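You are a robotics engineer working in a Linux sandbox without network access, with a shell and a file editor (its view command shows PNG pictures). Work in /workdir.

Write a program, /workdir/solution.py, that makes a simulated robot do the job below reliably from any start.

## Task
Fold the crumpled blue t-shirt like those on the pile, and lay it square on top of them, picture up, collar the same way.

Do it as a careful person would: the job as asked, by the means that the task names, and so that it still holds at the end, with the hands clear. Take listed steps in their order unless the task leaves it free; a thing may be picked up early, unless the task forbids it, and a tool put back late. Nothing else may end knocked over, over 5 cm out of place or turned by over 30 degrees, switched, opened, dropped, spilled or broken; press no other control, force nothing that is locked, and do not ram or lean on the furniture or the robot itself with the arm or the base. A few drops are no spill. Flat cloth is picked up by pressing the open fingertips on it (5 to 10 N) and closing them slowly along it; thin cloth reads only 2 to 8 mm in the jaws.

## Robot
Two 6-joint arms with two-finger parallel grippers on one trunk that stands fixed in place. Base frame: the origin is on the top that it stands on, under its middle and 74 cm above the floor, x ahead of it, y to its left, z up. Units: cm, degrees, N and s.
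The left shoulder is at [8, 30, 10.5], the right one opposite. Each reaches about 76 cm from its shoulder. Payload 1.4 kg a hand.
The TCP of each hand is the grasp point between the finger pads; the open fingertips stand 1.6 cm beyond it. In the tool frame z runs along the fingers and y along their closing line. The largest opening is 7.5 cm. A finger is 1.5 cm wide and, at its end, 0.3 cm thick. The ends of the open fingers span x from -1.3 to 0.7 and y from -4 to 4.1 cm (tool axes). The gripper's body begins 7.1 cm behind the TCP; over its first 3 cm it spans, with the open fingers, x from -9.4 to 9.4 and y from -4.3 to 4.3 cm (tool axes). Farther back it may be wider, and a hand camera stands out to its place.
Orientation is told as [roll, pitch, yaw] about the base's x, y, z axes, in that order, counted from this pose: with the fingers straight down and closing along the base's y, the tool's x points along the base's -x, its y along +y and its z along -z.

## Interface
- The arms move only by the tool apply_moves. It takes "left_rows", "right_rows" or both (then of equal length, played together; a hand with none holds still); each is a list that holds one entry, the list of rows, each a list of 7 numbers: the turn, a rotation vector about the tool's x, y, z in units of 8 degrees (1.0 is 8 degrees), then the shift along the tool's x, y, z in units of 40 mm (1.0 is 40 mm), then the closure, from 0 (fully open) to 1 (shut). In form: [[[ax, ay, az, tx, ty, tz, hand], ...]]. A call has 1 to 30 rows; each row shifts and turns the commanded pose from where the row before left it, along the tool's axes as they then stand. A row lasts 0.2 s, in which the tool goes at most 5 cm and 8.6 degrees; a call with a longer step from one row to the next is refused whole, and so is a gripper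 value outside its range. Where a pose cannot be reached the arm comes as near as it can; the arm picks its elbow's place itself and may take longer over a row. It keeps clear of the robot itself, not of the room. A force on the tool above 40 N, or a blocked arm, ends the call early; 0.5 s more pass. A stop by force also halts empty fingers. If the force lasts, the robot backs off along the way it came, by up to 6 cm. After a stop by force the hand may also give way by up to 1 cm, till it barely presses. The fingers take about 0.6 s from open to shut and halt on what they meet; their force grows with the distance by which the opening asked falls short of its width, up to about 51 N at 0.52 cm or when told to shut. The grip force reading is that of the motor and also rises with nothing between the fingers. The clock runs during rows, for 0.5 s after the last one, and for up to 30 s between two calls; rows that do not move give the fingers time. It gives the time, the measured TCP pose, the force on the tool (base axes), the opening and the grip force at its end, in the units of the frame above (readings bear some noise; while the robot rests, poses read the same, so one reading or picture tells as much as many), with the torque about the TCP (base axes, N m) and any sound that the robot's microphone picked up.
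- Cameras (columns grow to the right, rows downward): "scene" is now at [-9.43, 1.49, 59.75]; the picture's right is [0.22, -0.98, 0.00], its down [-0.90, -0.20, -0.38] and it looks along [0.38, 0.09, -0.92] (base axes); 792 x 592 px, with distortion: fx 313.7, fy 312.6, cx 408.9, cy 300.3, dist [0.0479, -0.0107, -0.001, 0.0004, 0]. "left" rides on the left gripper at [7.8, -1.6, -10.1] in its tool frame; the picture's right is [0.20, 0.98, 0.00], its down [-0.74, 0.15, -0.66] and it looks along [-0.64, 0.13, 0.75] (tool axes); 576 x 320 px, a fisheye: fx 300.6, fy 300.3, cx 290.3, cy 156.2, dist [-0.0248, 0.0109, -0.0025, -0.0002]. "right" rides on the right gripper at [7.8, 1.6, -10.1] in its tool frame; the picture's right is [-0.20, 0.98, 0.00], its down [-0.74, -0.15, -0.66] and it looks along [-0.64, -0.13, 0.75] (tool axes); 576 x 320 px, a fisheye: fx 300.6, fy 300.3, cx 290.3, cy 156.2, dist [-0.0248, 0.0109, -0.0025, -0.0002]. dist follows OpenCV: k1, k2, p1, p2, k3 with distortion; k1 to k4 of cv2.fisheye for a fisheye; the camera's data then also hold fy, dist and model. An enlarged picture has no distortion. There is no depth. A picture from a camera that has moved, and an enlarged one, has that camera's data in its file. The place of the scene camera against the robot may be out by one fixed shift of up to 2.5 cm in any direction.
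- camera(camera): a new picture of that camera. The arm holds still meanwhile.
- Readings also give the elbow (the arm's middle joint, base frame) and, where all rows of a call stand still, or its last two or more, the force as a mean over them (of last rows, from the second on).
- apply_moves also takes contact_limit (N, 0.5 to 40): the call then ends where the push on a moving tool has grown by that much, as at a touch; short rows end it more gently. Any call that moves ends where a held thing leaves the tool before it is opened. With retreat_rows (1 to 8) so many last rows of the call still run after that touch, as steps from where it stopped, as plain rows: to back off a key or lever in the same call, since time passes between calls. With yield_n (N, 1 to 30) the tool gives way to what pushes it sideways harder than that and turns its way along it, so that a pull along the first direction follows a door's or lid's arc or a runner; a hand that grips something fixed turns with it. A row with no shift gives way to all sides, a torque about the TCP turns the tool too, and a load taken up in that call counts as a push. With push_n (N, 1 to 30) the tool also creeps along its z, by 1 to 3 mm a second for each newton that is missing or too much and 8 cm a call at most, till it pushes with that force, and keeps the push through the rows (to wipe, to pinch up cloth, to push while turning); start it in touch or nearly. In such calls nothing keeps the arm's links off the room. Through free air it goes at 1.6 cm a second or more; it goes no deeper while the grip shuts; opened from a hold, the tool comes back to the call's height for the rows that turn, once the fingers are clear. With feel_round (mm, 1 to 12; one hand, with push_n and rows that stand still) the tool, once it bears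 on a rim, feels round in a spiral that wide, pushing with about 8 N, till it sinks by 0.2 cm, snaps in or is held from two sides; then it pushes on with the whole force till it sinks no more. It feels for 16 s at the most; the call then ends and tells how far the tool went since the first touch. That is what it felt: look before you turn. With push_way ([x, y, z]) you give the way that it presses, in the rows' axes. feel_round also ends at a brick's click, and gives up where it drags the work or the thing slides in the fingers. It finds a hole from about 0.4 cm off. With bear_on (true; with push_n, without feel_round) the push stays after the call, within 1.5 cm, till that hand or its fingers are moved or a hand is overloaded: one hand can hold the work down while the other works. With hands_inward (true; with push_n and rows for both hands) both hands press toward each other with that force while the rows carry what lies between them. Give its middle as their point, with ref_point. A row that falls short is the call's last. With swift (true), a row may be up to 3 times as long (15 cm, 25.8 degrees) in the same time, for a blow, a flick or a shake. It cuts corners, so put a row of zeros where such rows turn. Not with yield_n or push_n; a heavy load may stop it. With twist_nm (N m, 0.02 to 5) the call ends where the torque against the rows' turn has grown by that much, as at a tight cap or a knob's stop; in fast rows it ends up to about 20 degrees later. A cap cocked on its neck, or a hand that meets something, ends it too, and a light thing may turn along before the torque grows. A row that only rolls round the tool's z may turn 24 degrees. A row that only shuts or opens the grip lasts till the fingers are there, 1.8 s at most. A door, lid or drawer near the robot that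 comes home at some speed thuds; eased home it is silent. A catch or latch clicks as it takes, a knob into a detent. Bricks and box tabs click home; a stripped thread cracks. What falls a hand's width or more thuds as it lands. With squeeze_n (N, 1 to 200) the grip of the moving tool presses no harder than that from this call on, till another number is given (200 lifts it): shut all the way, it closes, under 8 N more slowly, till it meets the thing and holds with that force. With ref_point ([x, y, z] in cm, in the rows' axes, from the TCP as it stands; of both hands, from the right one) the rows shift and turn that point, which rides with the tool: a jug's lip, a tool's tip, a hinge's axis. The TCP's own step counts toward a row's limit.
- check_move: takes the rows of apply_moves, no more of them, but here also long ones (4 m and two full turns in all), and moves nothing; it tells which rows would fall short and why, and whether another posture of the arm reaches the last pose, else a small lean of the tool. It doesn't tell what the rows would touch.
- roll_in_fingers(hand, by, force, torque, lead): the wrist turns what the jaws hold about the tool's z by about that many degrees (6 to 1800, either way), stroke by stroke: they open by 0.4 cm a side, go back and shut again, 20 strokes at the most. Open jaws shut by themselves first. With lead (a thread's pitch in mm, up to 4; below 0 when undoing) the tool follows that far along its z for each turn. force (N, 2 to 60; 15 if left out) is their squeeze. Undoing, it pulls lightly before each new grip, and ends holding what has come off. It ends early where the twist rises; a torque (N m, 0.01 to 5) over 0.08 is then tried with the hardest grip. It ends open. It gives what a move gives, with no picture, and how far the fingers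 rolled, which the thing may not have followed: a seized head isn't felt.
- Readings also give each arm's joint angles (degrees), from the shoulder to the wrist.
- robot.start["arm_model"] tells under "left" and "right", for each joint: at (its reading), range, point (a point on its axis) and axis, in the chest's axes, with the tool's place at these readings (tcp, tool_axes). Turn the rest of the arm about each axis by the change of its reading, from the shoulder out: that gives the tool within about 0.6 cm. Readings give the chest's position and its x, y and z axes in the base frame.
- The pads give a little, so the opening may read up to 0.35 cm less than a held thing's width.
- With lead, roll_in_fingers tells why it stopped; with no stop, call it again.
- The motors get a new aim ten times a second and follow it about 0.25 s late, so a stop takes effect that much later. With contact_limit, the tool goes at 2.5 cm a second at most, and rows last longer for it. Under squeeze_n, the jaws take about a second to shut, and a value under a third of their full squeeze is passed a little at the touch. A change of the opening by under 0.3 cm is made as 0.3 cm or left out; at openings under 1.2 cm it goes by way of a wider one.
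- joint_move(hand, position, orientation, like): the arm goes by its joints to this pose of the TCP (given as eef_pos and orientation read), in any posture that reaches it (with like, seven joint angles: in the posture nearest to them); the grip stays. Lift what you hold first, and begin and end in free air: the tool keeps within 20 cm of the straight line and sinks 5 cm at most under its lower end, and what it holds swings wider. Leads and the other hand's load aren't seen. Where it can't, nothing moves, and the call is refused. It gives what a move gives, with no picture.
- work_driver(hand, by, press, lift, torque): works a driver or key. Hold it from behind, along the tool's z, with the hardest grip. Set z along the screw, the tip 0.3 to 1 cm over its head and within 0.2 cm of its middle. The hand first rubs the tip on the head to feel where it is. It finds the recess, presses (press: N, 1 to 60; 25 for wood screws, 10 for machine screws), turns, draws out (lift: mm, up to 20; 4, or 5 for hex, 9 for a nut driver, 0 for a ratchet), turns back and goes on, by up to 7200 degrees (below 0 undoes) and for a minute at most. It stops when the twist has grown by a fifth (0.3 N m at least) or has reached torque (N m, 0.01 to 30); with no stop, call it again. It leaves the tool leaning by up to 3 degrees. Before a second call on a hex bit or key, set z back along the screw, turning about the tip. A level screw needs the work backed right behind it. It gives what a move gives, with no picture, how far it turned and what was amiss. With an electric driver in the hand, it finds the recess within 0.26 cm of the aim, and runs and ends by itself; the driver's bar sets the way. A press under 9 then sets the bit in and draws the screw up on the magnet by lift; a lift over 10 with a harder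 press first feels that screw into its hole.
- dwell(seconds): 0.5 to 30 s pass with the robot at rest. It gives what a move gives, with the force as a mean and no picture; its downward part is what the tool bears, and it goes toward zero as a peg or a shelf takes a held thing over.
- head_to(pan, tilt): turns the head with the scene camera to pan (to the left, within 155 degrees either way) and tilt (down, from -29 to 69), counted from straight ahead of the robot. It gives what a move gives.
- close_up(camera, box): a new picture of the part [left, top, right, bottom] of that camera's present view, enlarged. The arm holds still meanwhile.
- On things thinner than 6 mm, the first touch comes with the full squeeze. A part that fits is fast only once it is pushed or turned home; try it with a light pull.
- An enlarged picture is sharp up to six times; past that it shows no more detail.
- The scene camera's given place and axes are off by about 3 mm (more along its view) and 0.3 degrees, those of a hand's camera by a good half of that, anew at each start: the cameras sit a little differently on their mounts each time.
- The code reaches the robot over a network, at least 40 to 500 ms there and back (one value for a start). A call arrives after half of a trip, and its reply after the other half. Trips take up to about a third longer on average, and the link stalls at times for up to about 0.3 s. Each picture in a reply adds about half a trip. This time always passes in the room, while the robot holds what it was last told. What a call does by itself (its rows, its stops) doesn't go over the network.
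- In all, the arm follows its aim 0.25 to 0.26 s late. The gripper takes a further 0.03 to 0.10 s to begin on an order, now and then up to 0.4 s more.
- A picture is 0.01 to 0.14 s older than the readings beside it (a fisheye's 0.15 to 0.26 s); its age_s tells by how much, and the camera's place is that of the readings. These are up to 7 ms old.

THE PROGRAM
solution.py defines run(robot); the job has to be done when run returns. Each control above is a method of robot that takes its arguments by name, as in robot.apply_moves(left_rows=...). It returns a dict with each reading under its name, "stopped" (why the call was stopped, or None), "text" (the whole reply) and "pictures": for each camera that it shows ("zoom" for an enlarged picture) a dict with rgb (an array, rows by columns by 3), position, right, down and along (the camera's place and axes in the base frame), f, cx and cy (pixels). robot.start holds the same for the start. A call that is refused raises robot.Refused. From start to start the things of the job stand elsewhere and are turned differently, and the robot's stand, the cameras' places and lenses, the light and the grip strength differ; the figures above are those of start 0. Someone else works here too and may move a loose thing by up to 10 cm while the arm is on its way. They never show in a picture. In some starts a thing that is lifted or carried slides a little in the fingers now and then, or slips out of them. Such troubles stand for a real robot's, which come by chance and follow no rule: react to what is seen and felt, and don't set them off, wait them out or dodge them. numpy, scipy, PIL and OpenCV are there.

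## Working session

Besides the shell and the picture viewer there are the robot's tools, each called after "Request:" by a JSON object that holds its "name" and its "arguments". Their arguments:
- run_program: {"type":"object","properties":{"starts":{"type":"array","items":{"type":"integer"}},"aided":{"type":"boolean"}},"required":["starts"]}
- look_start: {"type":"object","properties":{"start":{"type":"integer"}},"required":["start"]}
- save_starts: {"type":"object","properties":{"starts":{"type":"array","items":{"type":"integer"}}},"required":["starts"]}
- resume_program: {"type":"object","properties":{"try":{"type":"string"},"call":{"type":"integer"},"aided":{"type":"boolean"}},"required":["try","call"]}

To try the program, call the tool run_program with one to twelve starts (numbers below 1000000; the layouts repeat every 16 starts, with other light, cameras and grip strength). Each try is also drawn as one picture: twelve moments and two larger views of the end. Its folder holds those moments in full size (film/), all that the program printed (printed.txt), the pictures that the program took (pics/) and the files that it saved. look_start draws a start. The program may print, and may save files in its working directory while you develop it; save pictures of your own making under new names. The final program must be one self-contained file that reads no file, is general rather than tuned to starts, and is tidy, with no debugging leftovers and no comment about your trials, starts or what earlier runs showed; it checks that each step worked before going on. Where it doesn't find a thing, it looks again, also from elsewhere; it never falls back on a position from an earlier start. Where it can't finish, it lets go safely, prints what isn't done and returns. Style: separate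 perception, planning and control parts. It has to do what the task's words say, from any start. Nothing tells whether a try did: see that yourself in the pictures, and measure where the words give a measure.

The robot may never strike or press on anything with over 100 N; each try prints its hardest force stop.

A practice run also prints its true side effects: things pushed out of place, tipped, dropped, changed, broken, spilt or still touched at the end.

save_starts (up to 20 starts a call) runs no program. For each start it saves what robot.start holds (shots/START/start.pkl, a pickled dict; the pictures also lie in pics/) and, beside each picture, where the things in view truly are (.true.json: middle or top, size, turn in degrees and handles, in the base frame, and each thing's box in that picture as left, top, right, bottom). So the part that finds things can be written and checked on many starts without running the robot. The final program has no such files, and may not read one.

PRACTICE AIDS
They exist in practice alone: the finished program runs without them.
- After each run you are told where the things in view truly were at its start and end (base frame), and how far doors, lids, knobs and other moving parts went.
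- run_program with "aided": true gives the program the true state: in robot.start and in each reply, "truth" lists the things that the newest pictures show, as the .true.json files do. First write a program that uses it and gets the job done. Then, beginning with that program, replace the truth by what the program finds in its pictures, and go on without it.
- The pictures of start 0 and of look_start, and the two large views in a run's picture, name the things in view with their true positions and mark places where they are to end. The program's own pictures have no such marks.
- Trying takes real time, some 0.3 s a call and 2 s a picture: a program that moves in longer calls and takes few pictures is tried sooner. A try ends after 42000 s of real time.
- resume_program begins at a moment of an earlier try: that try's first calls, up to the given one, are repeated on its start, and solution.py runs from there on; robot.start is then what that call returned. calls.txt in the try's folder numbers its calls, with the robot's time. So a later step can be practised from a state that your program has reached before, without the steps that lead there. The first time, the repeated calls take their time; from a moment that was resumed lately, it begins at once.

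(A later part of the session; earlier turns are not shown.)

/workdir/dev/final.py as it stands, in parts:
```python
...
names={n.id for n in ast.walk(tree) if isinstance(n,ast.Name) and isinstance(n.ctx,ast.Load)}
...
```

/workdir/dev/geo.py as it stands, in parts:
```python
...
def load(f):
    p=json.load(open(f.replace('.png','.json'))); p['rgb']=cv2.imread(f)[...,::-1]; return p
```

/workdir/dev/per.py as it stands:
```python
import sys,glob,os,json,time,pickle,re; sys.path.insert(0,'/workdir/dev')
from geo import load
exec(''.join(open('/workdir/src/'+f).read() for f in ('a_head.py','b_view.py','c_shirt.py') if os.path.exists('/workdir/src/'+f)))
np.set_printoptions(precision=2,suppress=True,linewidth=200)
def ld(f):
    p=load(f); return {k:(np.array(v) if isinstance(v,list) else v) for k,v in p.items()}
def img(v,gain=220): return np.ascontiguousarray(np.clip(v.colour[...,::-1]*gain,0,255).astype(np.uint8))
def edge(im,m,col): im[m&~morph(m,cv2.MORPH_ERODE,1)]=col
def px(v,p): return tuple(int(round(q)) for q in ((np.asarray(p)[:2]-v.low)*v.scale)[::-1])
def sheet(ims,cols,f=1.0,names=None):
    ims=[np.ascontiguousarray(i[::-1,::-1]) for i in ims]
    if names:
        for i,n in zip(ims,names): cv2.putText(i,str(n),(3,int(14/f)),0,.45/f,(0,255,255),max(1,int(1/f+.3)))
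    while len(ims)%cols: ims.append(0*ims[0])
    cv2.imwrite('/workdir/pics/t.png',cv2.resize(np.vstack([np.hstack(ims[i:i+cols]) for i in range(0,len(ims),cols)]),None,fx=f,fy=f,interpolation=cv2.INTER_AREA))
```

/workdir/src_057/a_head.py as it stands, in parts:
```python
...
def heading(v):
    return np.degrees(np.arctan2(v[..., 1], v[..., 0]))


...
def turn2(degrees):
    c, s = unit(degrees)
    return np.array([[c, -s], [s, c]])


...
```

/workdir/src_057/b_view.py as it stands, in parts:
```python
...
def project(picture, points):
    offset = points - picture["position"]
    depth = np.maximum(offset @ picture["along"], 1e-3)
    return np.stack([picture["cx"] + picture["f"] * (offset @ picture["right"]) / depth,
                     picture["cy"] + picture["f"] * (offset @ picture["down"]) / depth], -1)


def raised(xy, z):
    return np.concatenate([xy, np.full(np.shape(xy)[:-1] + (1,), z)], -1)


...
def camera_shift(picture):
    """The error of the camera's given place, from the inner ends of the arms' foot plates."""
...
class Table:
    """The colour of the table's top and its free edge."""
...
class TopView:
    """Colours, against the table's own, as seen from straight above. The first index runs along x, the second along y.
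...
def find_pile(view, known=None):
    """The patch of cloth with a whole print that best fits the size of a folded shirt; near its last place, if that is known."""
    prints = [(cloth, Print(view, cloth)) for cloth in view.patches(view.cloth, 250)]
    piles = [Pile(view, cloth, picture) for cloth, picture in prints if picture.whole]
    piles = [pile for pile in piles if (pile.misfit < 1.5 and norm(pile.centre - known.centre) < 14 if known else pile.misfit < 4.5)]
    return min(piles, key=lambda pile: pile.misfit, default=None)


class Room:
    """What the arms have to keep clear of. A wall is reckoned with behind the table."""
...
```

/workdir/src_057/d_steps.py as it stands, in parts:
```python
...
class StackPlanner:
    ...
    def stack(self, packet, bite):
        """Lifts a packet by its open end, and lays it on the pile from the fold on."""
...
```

View /workdir/pics/t.png

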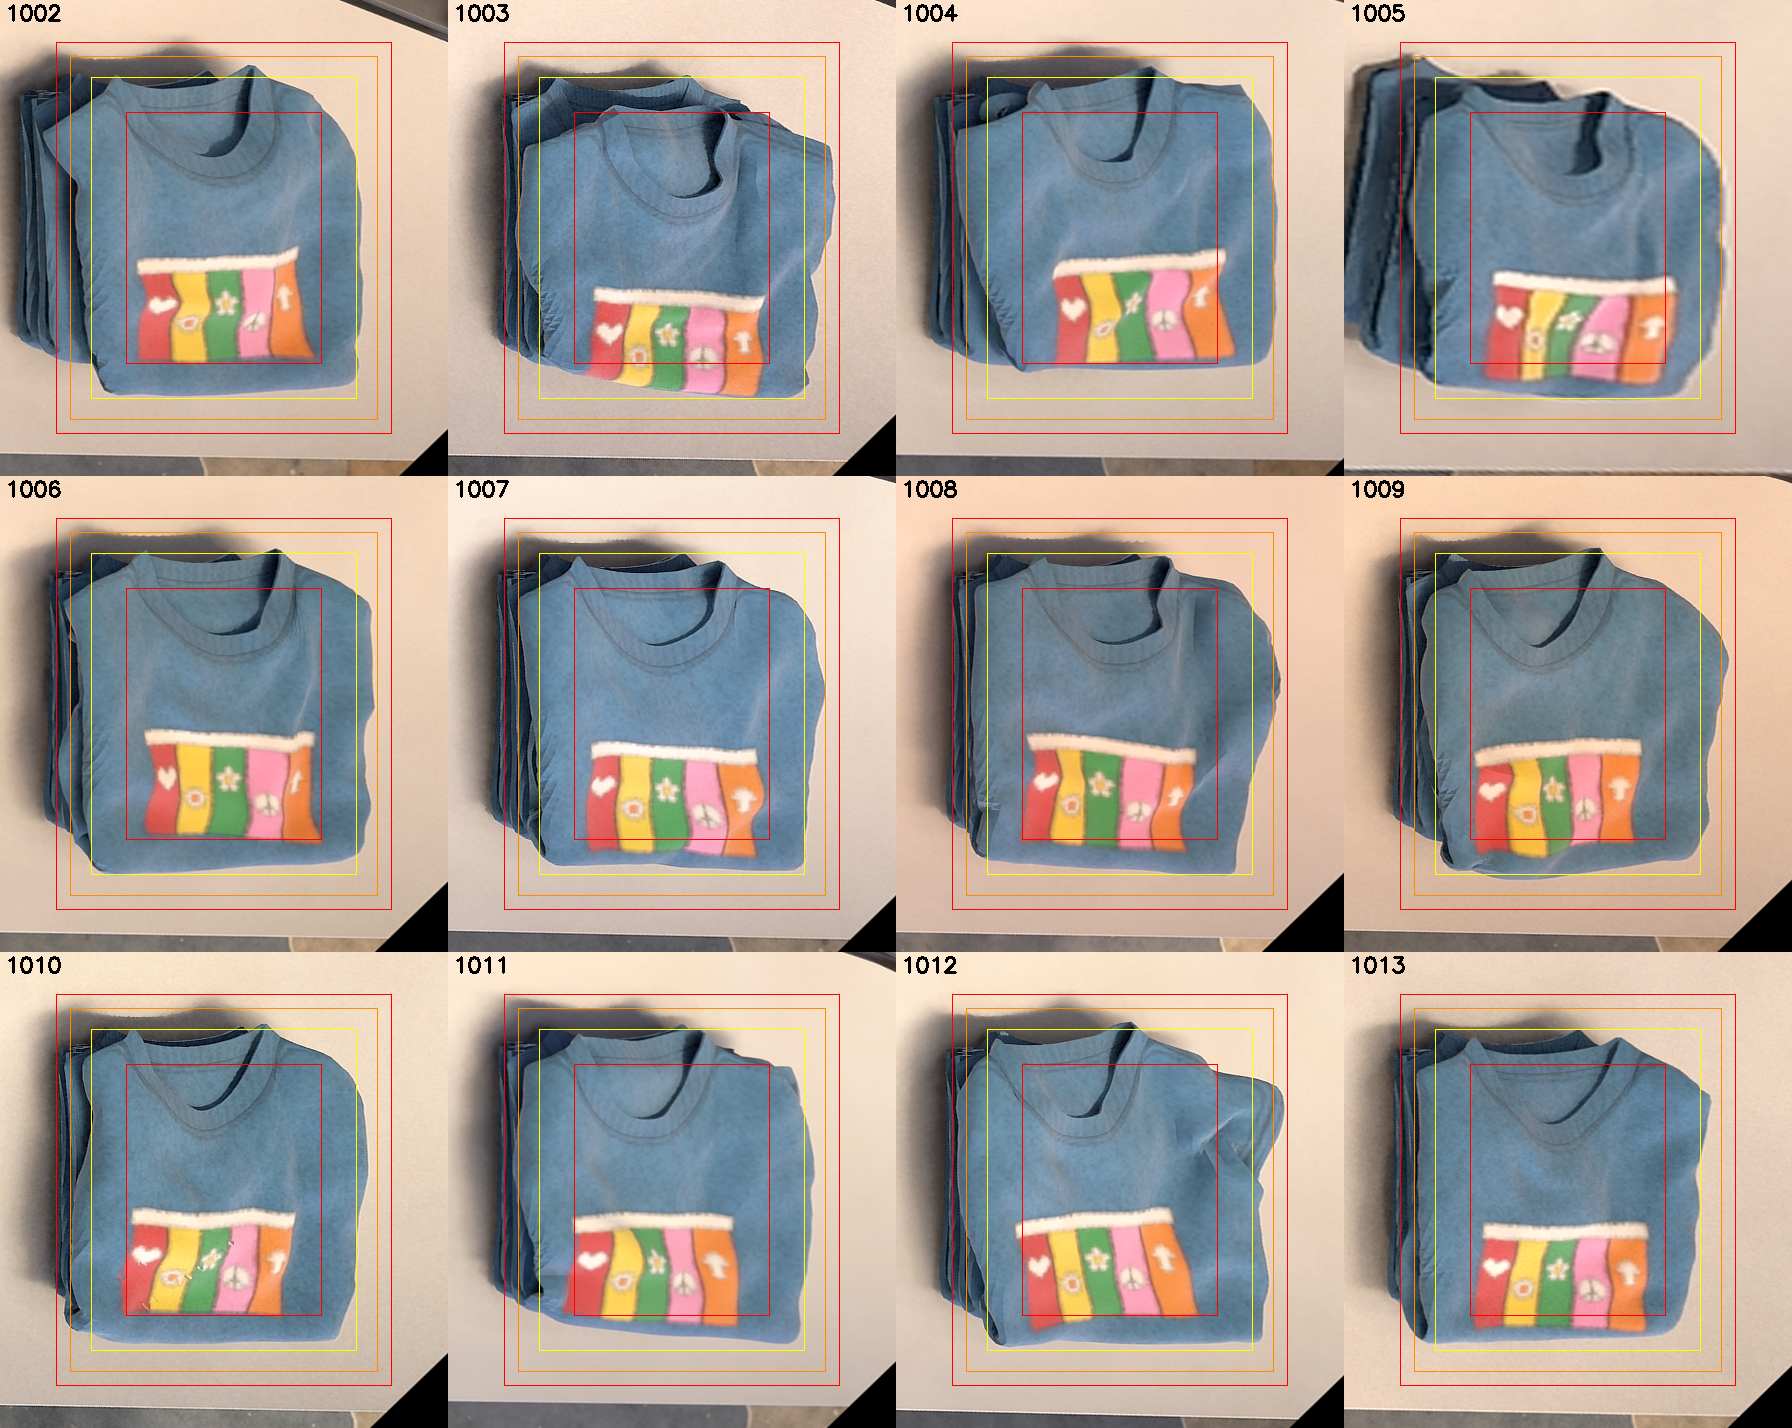

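```bash
cd /workdir; sed -n 347,434p solution.py; sed -n 848,912p solution.py; for s in 1002 1003 1004 1005 1006 1007 1008 1009 1010 1011 1012 1013; do echo "== $s"; awk 'NF>4' runs/057_start$s/calls.txt | cut -d' ' -f4- | cut -c1-90 | sort | uniq -c | head; done
```

```text
class Figure:
    """A shirt that lies face up, measured in the frame of its print: across (toward the orange stripe) and toward the collar."""

    def __init__(self, sight):
        self.sight, self.origin, self.up = sight, sight.print.centre, sight.print.up
        self.near = self.far = None
        folds = [self.edge(facing, across, (HEM_LEVEL + 2, 10)) for facing, across in ((180, (-12.5, -3.5)), (0, (3.5, 12.5)))]
        folds = list(itertools.takewhile(lambda fold: len(fold) > 90, folds))
        if folds:
            self.up -= np.degrees(np.arctan(np.mean([np.polyfit(fold[:, 1], fold[:, 0], 1)[0] for fold in folds])))
            self.near = np.median(self.edge(180, (-13.5, -2), (HEM_LEVEL + 2, 10))[:, 0])
        if len(folds) == 2:
            self.far = np.median(self.edge(0, (2, 13.5), (HEM_LEVEL + 2, 10))[:, 0])

    def points(self):
        return (self.sight.outline.points - self.origin) @ turn2(self.up - 90)

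    def place(self, across, along):
        return self.origin + turn2(self.up - 90) @ [across, along]

    def edge(self, facing, across, along):
        """The free points of the outline in a window that face this way (0: to the orange side)."""
        points, outward = self.points(), heading(-self.sight.outline.inward) - self.up + 90
        inside = ((points > [across[0], along[0]]) & (points < [across[1], along[1]])).all(1)
        return points[inside & self.sight.free & (np.abs(wrap(outward - facing)) < 50)]

    def neck(self, sign):
        """The sharp corner at one side of the collar (sign 1: the orange side), or where the print says it should be."""
        points, expected = self.points(), np.array([sign * NECK_HALF, NECK_LEVEL])
        away = np.abs(points - expected)
        merit = np.where(self.sight.free & (away[:, 0] < 4.5), self.sight.outline.bend(1.25) - away @ [3, 12], 0)
        return points[merit.argmax()] if merit.max() > 12 else expected

    def line(self, sign, low, high):
        """The ends of the fold line at the hem and at the shoulder, so far from the cloth's middle; None if it lies badly."""
        side = self.edge(90 - 90 * sign, sorted([sign * 10.5, sign * 20]), (HEM_LEVEL + 2, -2))
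        if len(side) < 20:
            return None
        side = side[side[:, 1] < side[:, 1].min() + 10]
        across = sign * (np.percentile(sign * side[:, 0], 75) - SIDE_EDGE + low)
        hem = self.edge(-90, (across - 8, across + 3), (HEM_LEVEL - 3, HEM_LEVEL + 3))
        if len(hem) < 8:
            return None
        shoulder = self.neck(sign) + [sign * (high - NECK_HALF), -3.0 - 0.35 * (high - NECK_HALF)]
        return self.place(across, np.median(hem[:, 1]) + HEM_INSET), self.place(*shoulder)

    def fold_line(self):
        """The line along which the next side is to be folded under: first the red one, then the orange one."""
        if self.near is None:
            return self.line(-1, 6.9, 7.4)
        return self.line(1, 7.3, 8.0) if self.far is None and self.points()[:, 0].min() > self.near - 3.5 else None

    def red_edge(self):
        """The ends of a line that runs just inside of the red side's edge, at the hem and at the shoulder."""
        points = self.points()
        levels = points[points[:, 0] < -3, 1].min(initial=0) + HEM_INSET + 0.3, NECK_LEVEL - 4.4
        return [self.place(points[np.abs(points[:, 1] - level) < 1.5, 0].min(initial=0) + 1.2, level) for level in levels]

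    def strip(self, width, lenience):
        """The waist, heading, width and length of a shirt whose sides are both neatly folded under; else None."""
        if self.far is None:
            return None
        points, middle = self.points(), (self.near + self.far) / 2
        hem, neck = np.median(points[(points[:, 1] < 0) & (np.abs(points[:, 0] - middle) < 6), 1]), points[:, 1].max()
        sticking_out = max(points[:, 0].max() - self.far, self.near - points[:, 0].min(), hem - points[:, 1].min())
        errors = np.abs([self.far - self.near - width, neck - hem - NECK_LEVEL + HEM_LEVEL, middle, sticking_out])
        if (errors < lenience * np.array([2.5, 3.0, 2.0, 2.0])).all():
            return Strip(self.place(middle, (neck + hem) / 2 - 0.1), self.up, self.far - self.near, neck - hem)
        return None

    def packet(self, lenience):
        """The middle, heading, size and outline of a shirt that is neatly folded to the size of those on the pile; else None."""
        near, far = (self.edge(facing, across, (WAIST_LEVEL + 1, 11)) for facing, across in ((180, (-12.5, -5)), (0, (5, 13))))
        fold = self.edge(-90, (-6, 6), (WAIST_LEVEL - 4, WAIST_LEVEL + 4))
        if min(len(near), len(far), len(fold)) < 30:
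            return None
        askew = np.arctan(np.mean([np.polyfit(side[:, 1], side[:, 0], 1)[0] for side in (near, far)]))
        self.up -= np.degrees(askew)
        near, far, fold = (points @ turn2(np.degrees(askew)).T for points in (near, far, fold))
        points = self.points()
        low, high = np.array([np.median(near[:, 0]), np.median(fold[:, 1])]), np.array([np.median(far[:, 0]), points[:, 1].max()])
        sticking_out = np.r_[low - points.min(0), points[:, 0].max() - high[0]]
        high[0] -= PARALLAX
        errors = np.r_[np.abs(high - low - FOLDED_SIZE), np.ptp(points[:, 0]) - PARALLAX - FOLDED_SIZE[0], sticking_out]
        if (errors < lenience * np.array([2.5, 2.5, 3.0, 2.0, 2.0, 2.5])).all():
            return Packet(self.place(*(low + high) / 2), self.up, high - low, points - (low + high) / 2)
        return None

class StackPlanner:
    """Plans how a folded packet gets onto the pile. It moves nothing."""

    LAYING_SHIFT, LAYING_TURN = np.array([0.8, 0.6]), 4.0

    def __init__(self, motion):
        self.motion, self.room = motion, motion.room

    @staticmethod
    def clamp_attitude(side, up, slant):
        """A hand at one side of a packet, closing across it, with the fingers slanted toward its middle."""
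        return (up - 180, 15, -slant) if side == "left" else (up, 10, -slant)

    def station(self, centre, up, place, z, slants):
        """Both hands' goals at this place (across, along) on either side of a packet."""
        return {side: goal(centre + turn2(up - 90) @ [sign * place[0], place[1]], z, self.clamp_attitude(side, up, slant))
                for side, sign, slant in zip(SIDES, (1, -1), slants)}

    @staticmethod
    def bite(packet, misses):
        """Where the fingertips are to hold all layers of a packet, from its middle: at its sides, short of the hem and the shoulders."""
        length = packet.size[1]
        along = min(length - 2.5, NECK_LEVEL - HEM_LEVEL - length) - 4.2 - length / 2
        return np.array([min(5.0, packet.size[0] / 2 - 3.2), along]) - min(misses, 1) * np.array([0.4, 1.5])

    def clamps(self, packet, bite, thin):
        """For each hand: where its fingertips are to meet, its attitude, and how far behind that place the bare table begins.

        A hand that has caught too few layers before reaches deeper, with more slant."""
        beside, clamps = packet.outline[np.abs(packet.outline[:, 1] - bite[1]) < 2, 0], {}
        for side, sign, slant, gap in (("left", 1, 22, 0.8), ("right", -1, 28, 1.6)):
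            deeper = 1.3 if side in thin else 0.0
            clamps[side] = (packet.centre + turn2(packet.up - 90) @ [sign * (bite[0] - deeper), bite[1]],
                            self.clamp_attitude(side, packet.up, slant + 7 * deeper),
                            np.clip((sign * beside).max() + gap - bite[0], 5.8, 8.5) + deeper)
        return clamps

    def stack(self, packet, bite):
        """Lifts a packet by its open end, and lays it on the pile from the fold on."""
        pile, drop, hold = self.room.pile, packet.size[1] / 2 + bite[1], bite + [1.45, 0]
        centre, up = pile.centre + pile.axes @ self.LAYING_SHIFT, packet.up + wrap(pile.up + self.LAYING_TURN - packet.up)
        lift = [self.station(packet.centre, packet.up, hold + [0, s], z, slants)
                for s, z, slants in ((-3, 10, (15, 45)), (-8, drop + 5.5, (5, 45)))]
        carry, *lay = [self.station(centre, up, hold + [0, s], pile.height + z, slants) for s, z, slants in (
            (3.5 - drop, drop + 2, (-10, 55)), (5 - drop, drop - 2, (0, 50)), (-3.5, 5.5, (8, 48)), (0, 1.5, (20, 45)))]
        return [{side: [stop[side] for stop in part] for side in SIDES} for part in (lift, [carry], lay)]

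    def strokes(self):
        """Way points (over, down, out) at which the shut fingers smooth the top of the pile toward its sides, collar first."""
        pile = self.room.pile
        attitudes = {"left": (wrap(pile.up - 178), 28, 5), "right": (pile.up + 2, 12, -45)}
        return [{side: [goal(pile.centre + pile.axes @ [sign * across, along], pile.height + z, attitudes[side], 0.0)
                        for across, z in ((4.0, 8.0), (4.0, 0.3), (6.3, 0.3))] for side, sign in zip(SIDES, (1, -1))}
                for along in (2.0, -3.0, -7.5)]

    def pile_is_handy(self):
        """Whether the pile leaves room for the folding, and the hands can lay a packet on it without bending far."""
        pile = self.room.pile
        wished = {side: np.r_[point[:6], 1]
                  for side, point in self.station(pile.centre, pile.up, (6.5, 4.0), pile.height + 1.5, (20, 45)).items()}
        settled = self.motion.settle(wished, wished, CLEARANCES[0])
        bend = max(norm(settled[side] - wished[side]) for side in SIDES)
        return norm(pile.centre - (24, 0)) > 25 and self.motion.trouble(settled) < 3 and bend < 45


== 1002
== 1003
== 1004
== 1005
== 1006
== 1007
== 1008
== 1009
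== 1010
== 1011
== 1012
== 1013
```

```bash
cd /workdir; cat > dev/story.py <<'EOF'
# story.py cols scale run ... : every close look of a final-build run, from above
import sys
args=sys.argv[1:]; sys.argv=sys.argv[:1]
exec(open('/workdir/dev/see.py').read().split("if __name__")[0])
AREA=(0,-42),(88,52)
def looks(r):
    zs=sorted(glob.glob(r+'/pics/*_zoom.png'),key=lambda f:int(os.path.basename(f).split('_')[0]))
    ts=[float(l.split()[1]) for l in open(r+'/calls.txt') if 'close_up' in l]
    shift=camera_shift(ld(zs[0]))
    def P(f):
        p=ld(f); p['position']=p['position']+shift; return p
    first=P(zs[1]); table=Table(first); pile=find_pile(TopView(first,table,*AREA,5,0.0))
    room=Room(); room.table,room.pile=table,pile
    return room,[(t,f,P(f)) for t,f in zip(ts,zs)],first['f']
if __name__=='__main__':
  ims=[];names=[]
  for pat in args[2:]:
    for r in sorted(glob.glob('/workdir/runs/'+pat)):
      room,L,f0=looks(r)
      for t,f,p in L[2:]:
        if abs(p['f']-f0)<1: continue
        v=TopView(p,room.table,(4,-34),(68,44),float(args[1]),0.4); im=img(v); im=(255*(im/255.)**0.7).astype(np.uint8)
        ims.append(im); names.append(f"{r[-4:]} t{t:.0f}")
  sheet(ims,int(args[0]),1.0,names); print(len(ims))
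EOF
python3 dev/story.py 10 2.5 057_start1009 057_start1010 057_start1012 057_start1013
```

```text
99
```

View /workdir/pics/t.png

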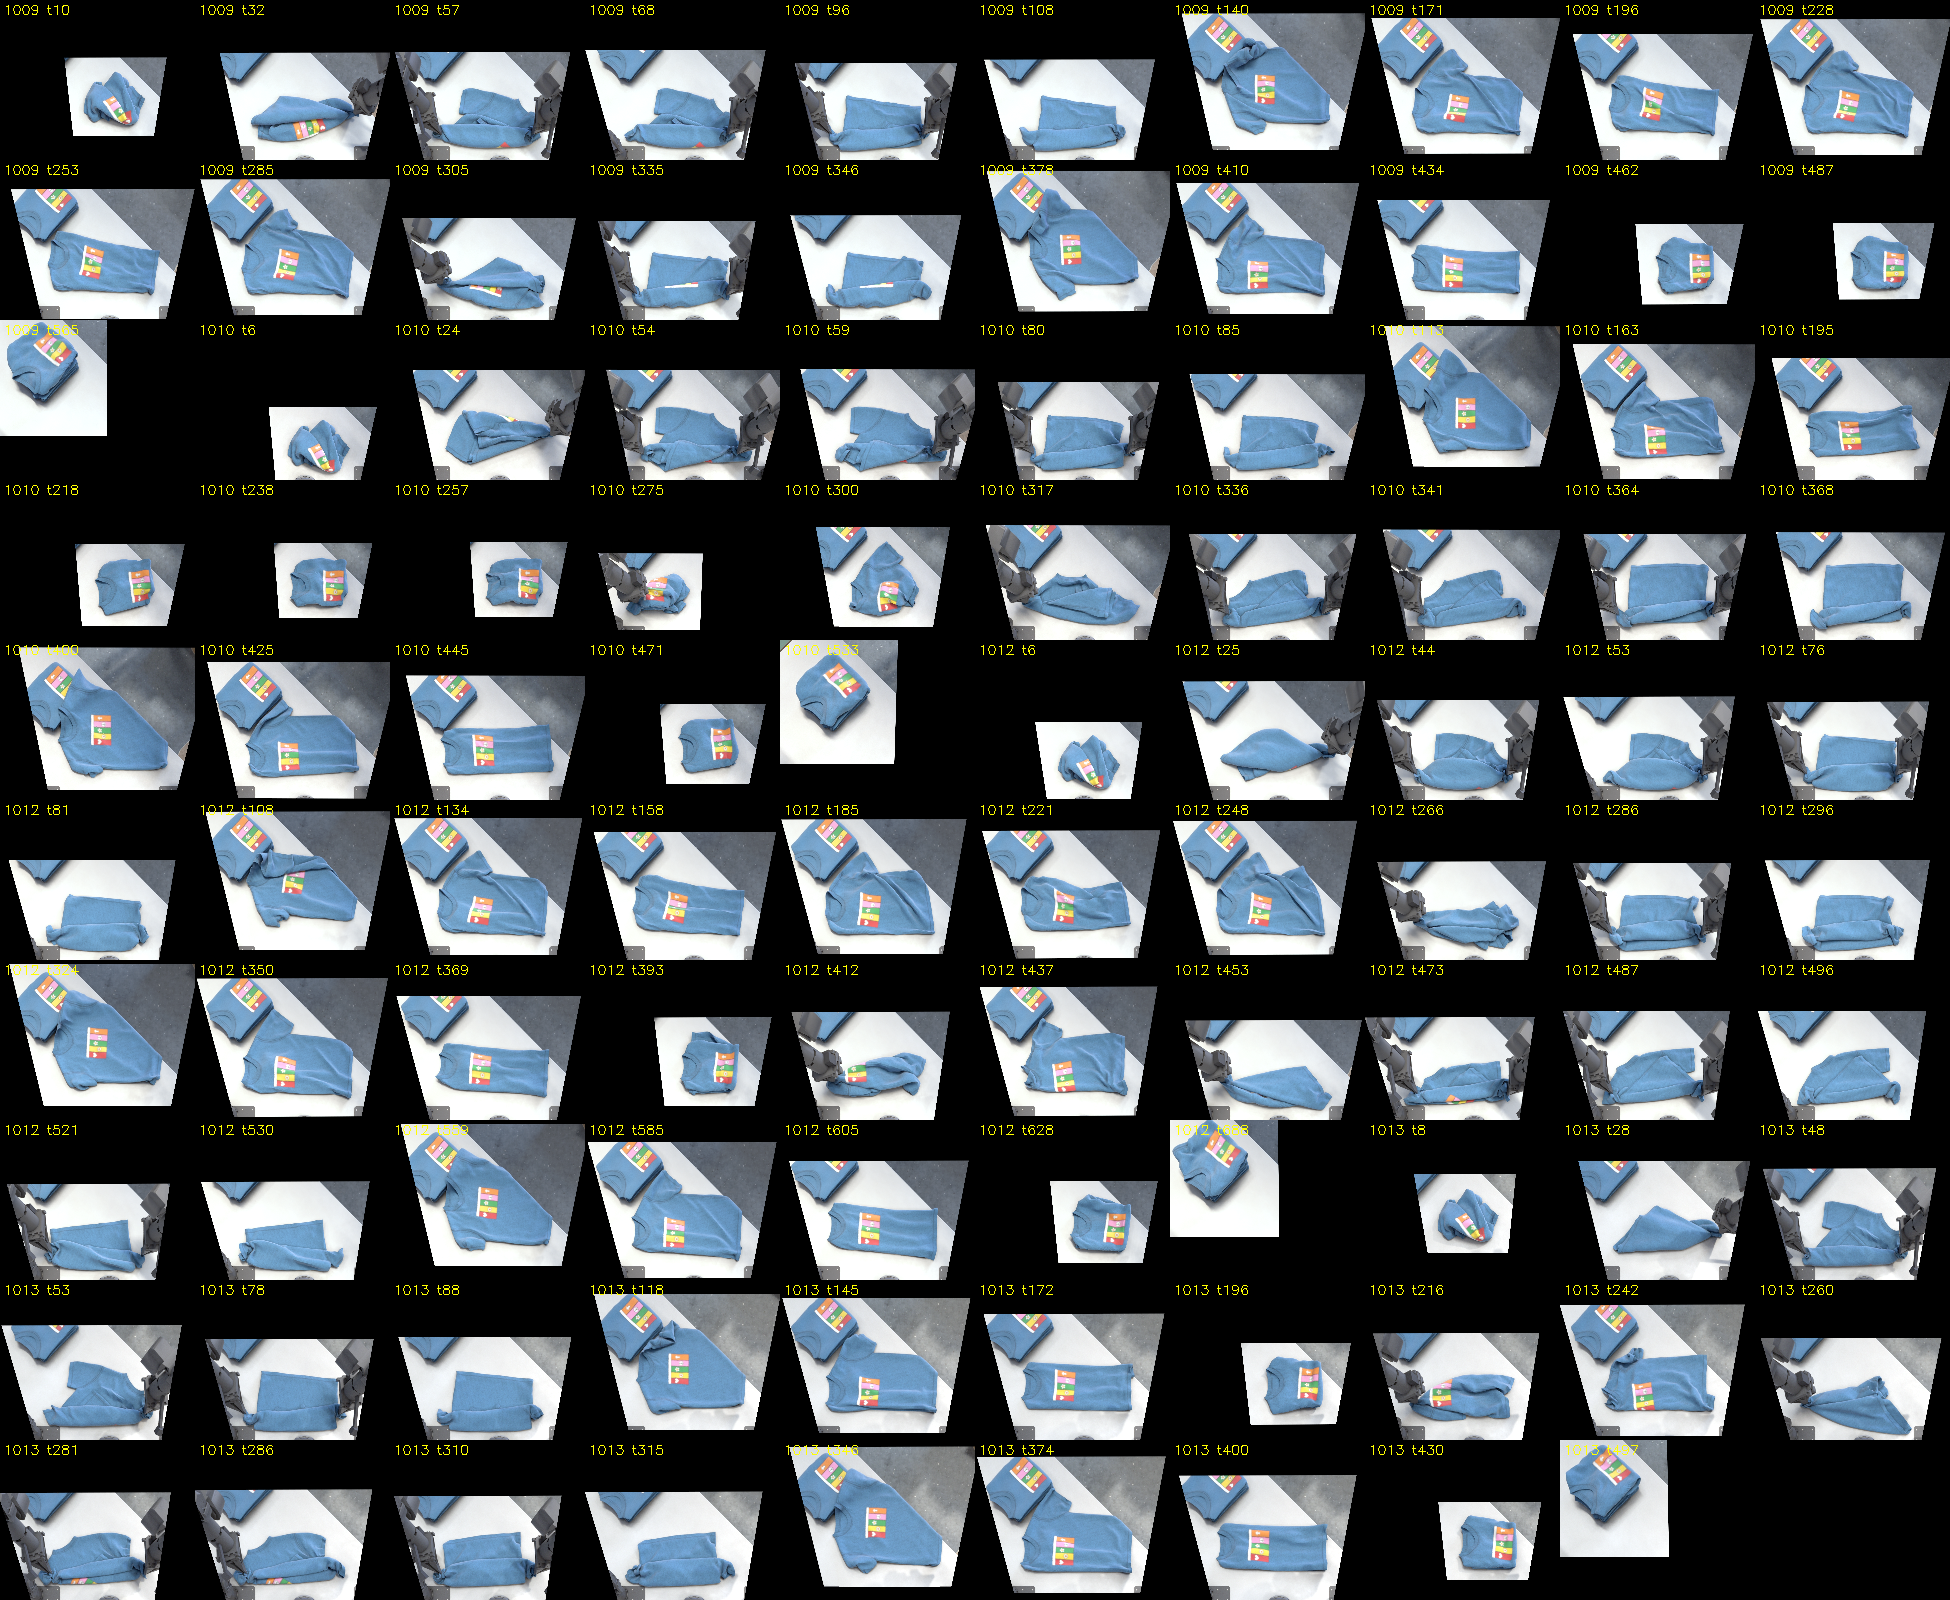

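```bash
cd /workdir; python3 dev/story.py 12 2.0 057_start1002 057_start1003; cp pics/t.png pics/t1.png; python3 dev/story.py 12 2.0 057_start1004 057_start1005; cp pics/t.png pics/t2.png
```

```text
100
133
```

View /workdir/pics/t1.png

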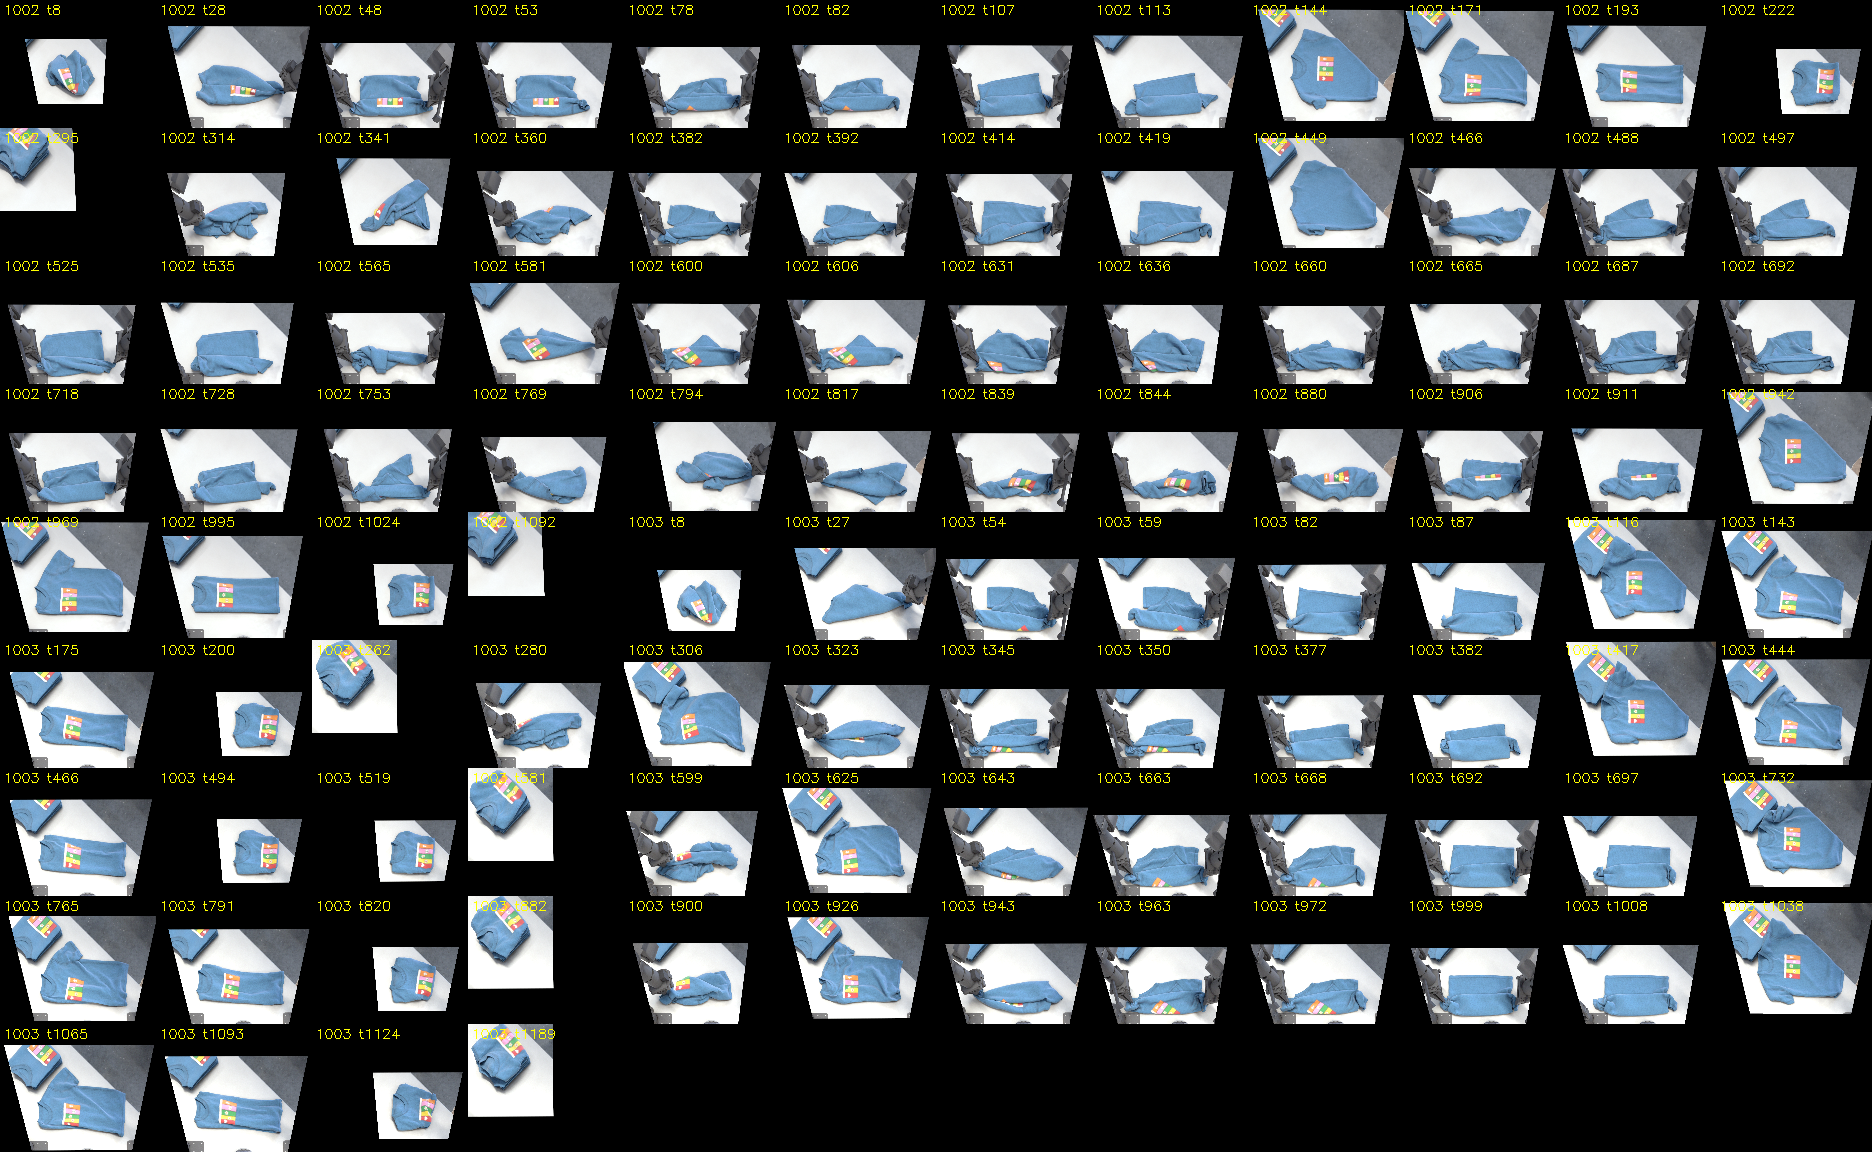

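View /workdir/pics/t2.png

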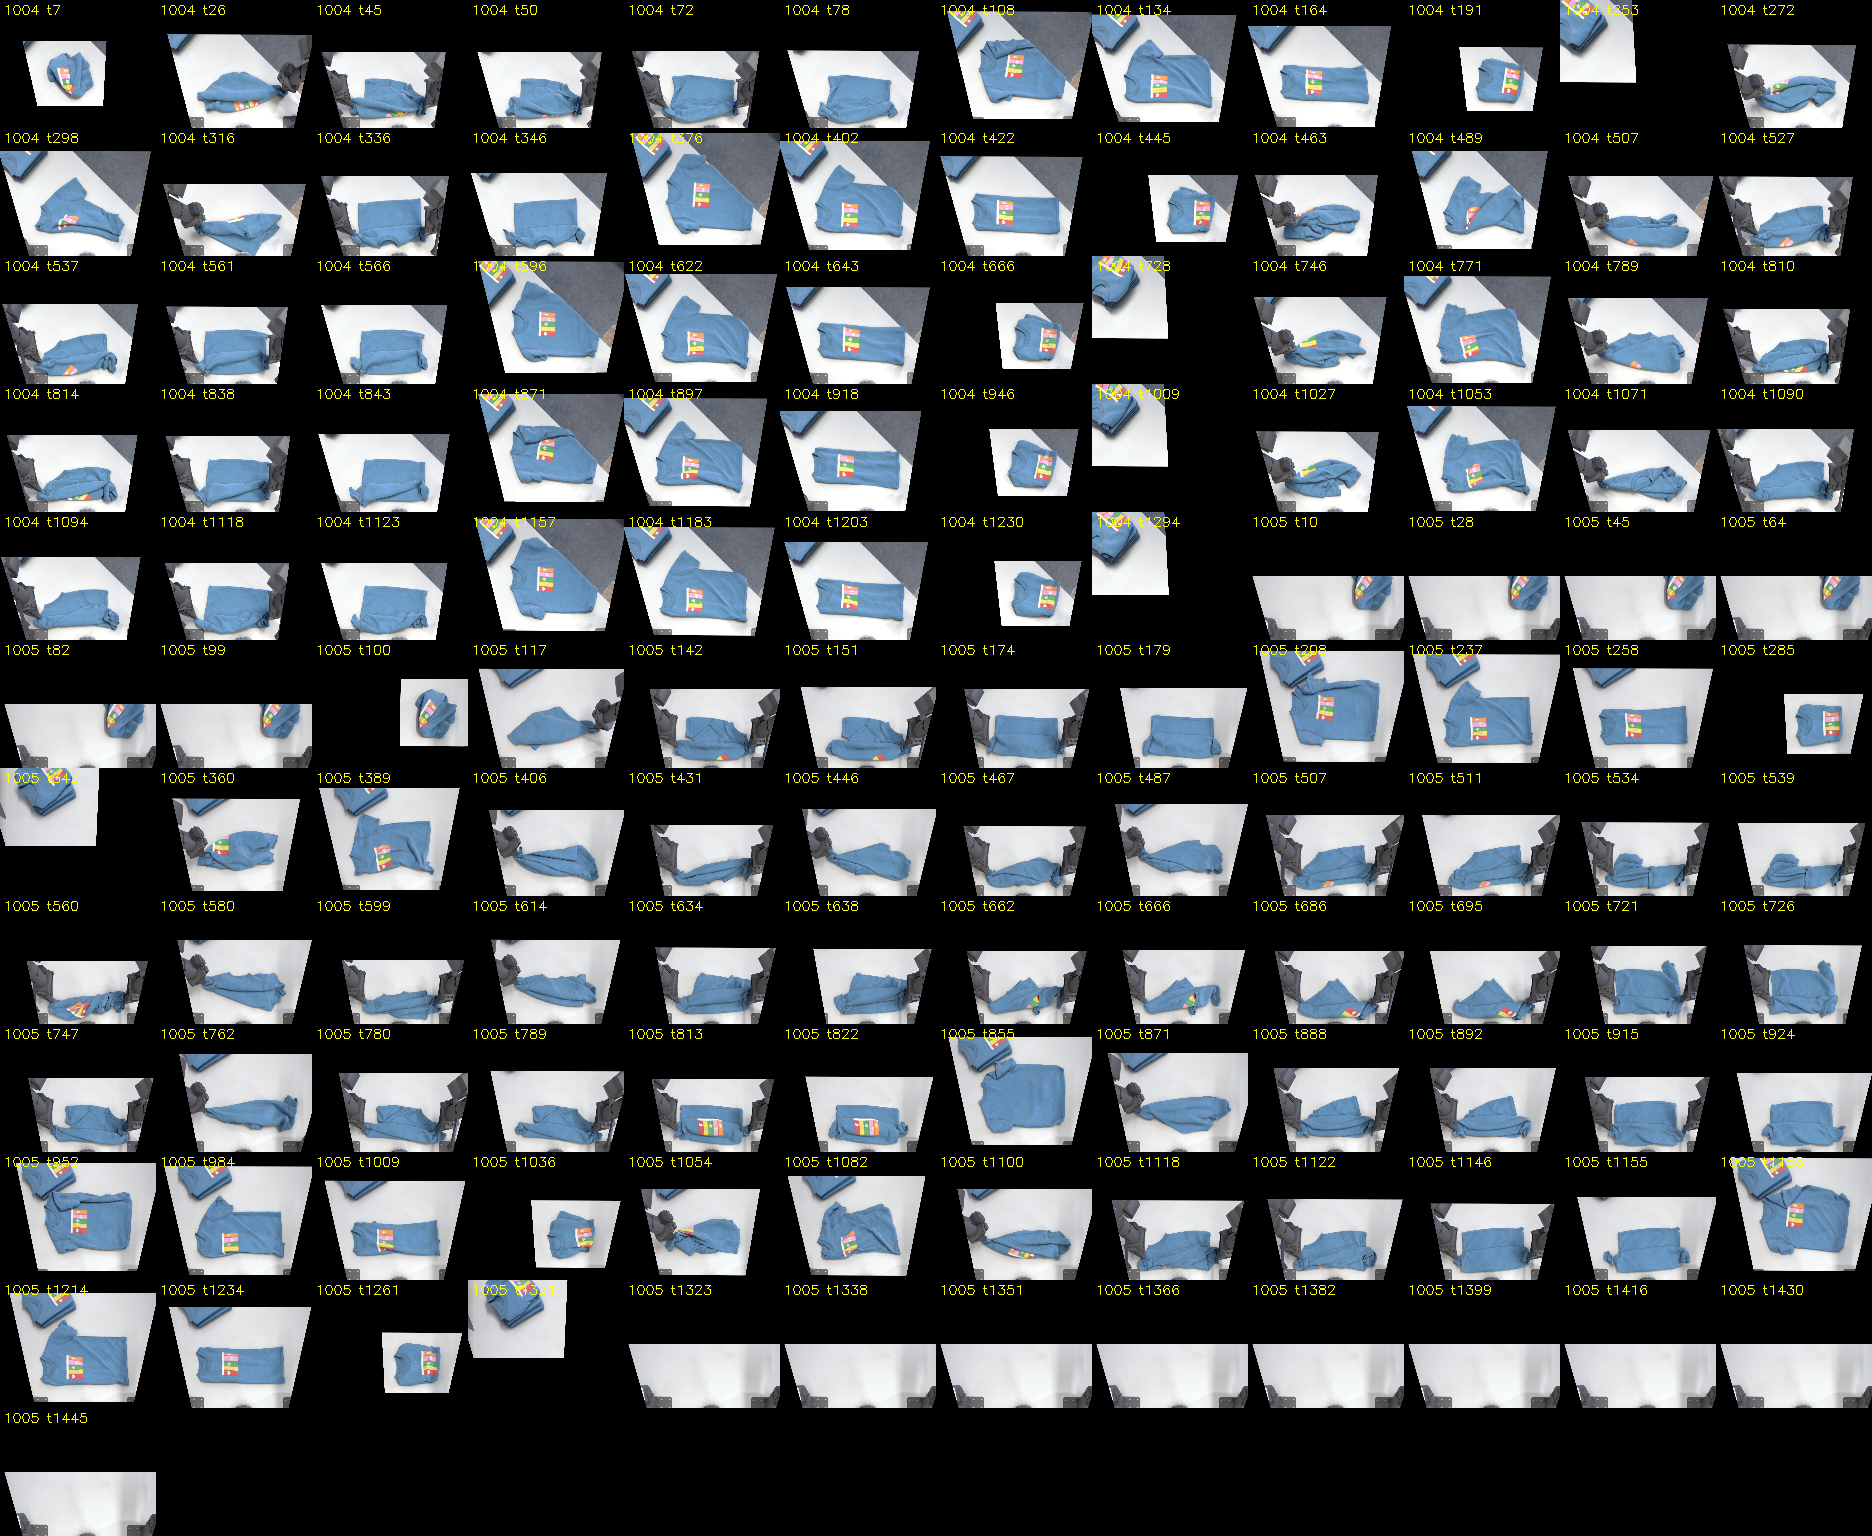

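```bash
cd /workdir; cat > dev/judge3.py <<'EOF'
# earlier aided reviews from above, with true corners
import sys
args=sys.argv[1:]; sys.argv=sys.argv[:1]
exec(open('/workdir/dev/see.py').read().split("if __name__")[0])
TRUE={'A':((42.7,21.7),136),'B':((46.2,25.2),136),'C':((53.3,32.3),136),'D':((70.5,-14.9),90)}
def lay(n):
    n%=16; return 'A' if n in(0,2) else 'C' if n in(8,9,10,12) else 'D' if n==13 else 'B'
Z=6.5; ims=[]; K=10; rows=[]
for f in sorted(glob.glob('/workdir/runs/05[46]_*/look*.pkl')):
    d=pickle.load(open(f,'rb')); t=d.get('truth'); n=int(os.path.dirname(f).split('start')[-1])
    if not t or t['centre'][2]<4 or lay(n)=='D': continue
    c,up=TRUE[lay(n)]; c=np.array(c); ax=turn2(up-90); last=d['pics'][-1][0]
    j,i=np.meshgrid(np.arange(32*K),np.arange(34*K)); loc=np.stack([(j/K-16),(17-i/K)],-1)
    q=project(last,raised(c+loc@ax.T,Z)).astype(np.float32)
    im=cv2.remap(np.ascontiguousarray(last['rgb'][...,::-1]),q[...,0],q[...,1],cv2.INTER_CUBIC)
    im=(255*np.clip(im/np.percentile(im,99.5),0,1)**0.75).astype(np.uint8)
    cv2.rectangle(im,(int((16-9.45)*K),int((17-11.45)*K)),(int((16+9.45)*K),int((17+11.45)*K)),(0,255,255),1)
    C=np.array(t['corners']); L=(C[:,:2]-c)@ax; o=np.argsort(heading(L)); L=L[o]; C=C[o]; rows.append(np.c_[L,C[:,2]])
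    eye=last['position']
    for p,l in zip(C,L):
        s=eye[:2]+(p[:2]-eye[:2])*(eye[2]-Z)/(eye[2]-p[2]); s=(s-c)@ax
        cv2.circle(im,(int((16+s[0])*K),int((17-s[1])*K)),3,(0,0,255),-1); cv2.circle(im,(int((16+l[0])*K),int((17-l[1])*K)),3,(0,200,0),-1)
    cv2.putText(im,f"{n}#{f[-6:-4]} top{t['top_z']}",(5,20),0,.6,(0,0,0),2); ims.append(im)
rows=np.array(rows); print(rows.mean(0)); print(rows.std(0))
while len(ims)%6: ims.append(0*ims[0])
cv2.imwrite('/workdir/pics/t.png',np.vstack([np.hstack(ims[j:j+6]) for j in range(0,len(ims),6)]))
EOF
python3 dev/judge3.py; ls shots 2>/dev/null | head -3; cat shots/0/pics/000_scene.true.json 2>/dev/null | head -c 2500
```

```text
[[ -8.65 -10.92   5.46]
 [  8.93 -10.76   5.87]
 [  9.22   8.71   5.67]
 [ -9.25   8.35   4.99]]
[[0.62 0.72 0.57]
 [0.79 0.77 0.37]
 [0.96 0.82 0.95]
 [1.38 1.08 0.51]]
0
1
10
{"time_s": 0.0, "things": [{"name": "blue t-shirt", "centre": [20.4, -3.6, 2.4], "corners": [[22.0, 8.1, 0.2], [9.4, -8.8, 2.7], [16.7, -16.0, 1.2], [30.7, -0.5, 1.2]], "top_z": 6.8, "own_corners": [[18.2, -5.6, 0.1], [20.7, -5.6, 0.1], [23.6, 0.8, 0.1], [22.9, -11.4, 0.7]], "lies_open": 0.23, "neck": [17.5, 1.7, 1.0], "box": [403, 237, 517, 338]}, {"name": "folded blue t-shirt", "centre": [42.7, 21.7, 3.1], "size": [18.9, 22.9, 2.1], "yaw": 46.0, "tilt": 0, "foot_top_z": [2.1, 4.2], "box": [315, 131, 423, 216]}, {"name": "folded blue t-shirt", "centre": [43.3, 22.2, 1.0], "size": [18.9, 22.9, 2.1], "yaw": 44.0, "tilt": 0, "foot_top_z": [-0.2, 2.2], "box": [318, 177, 423, 218]}]}
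```

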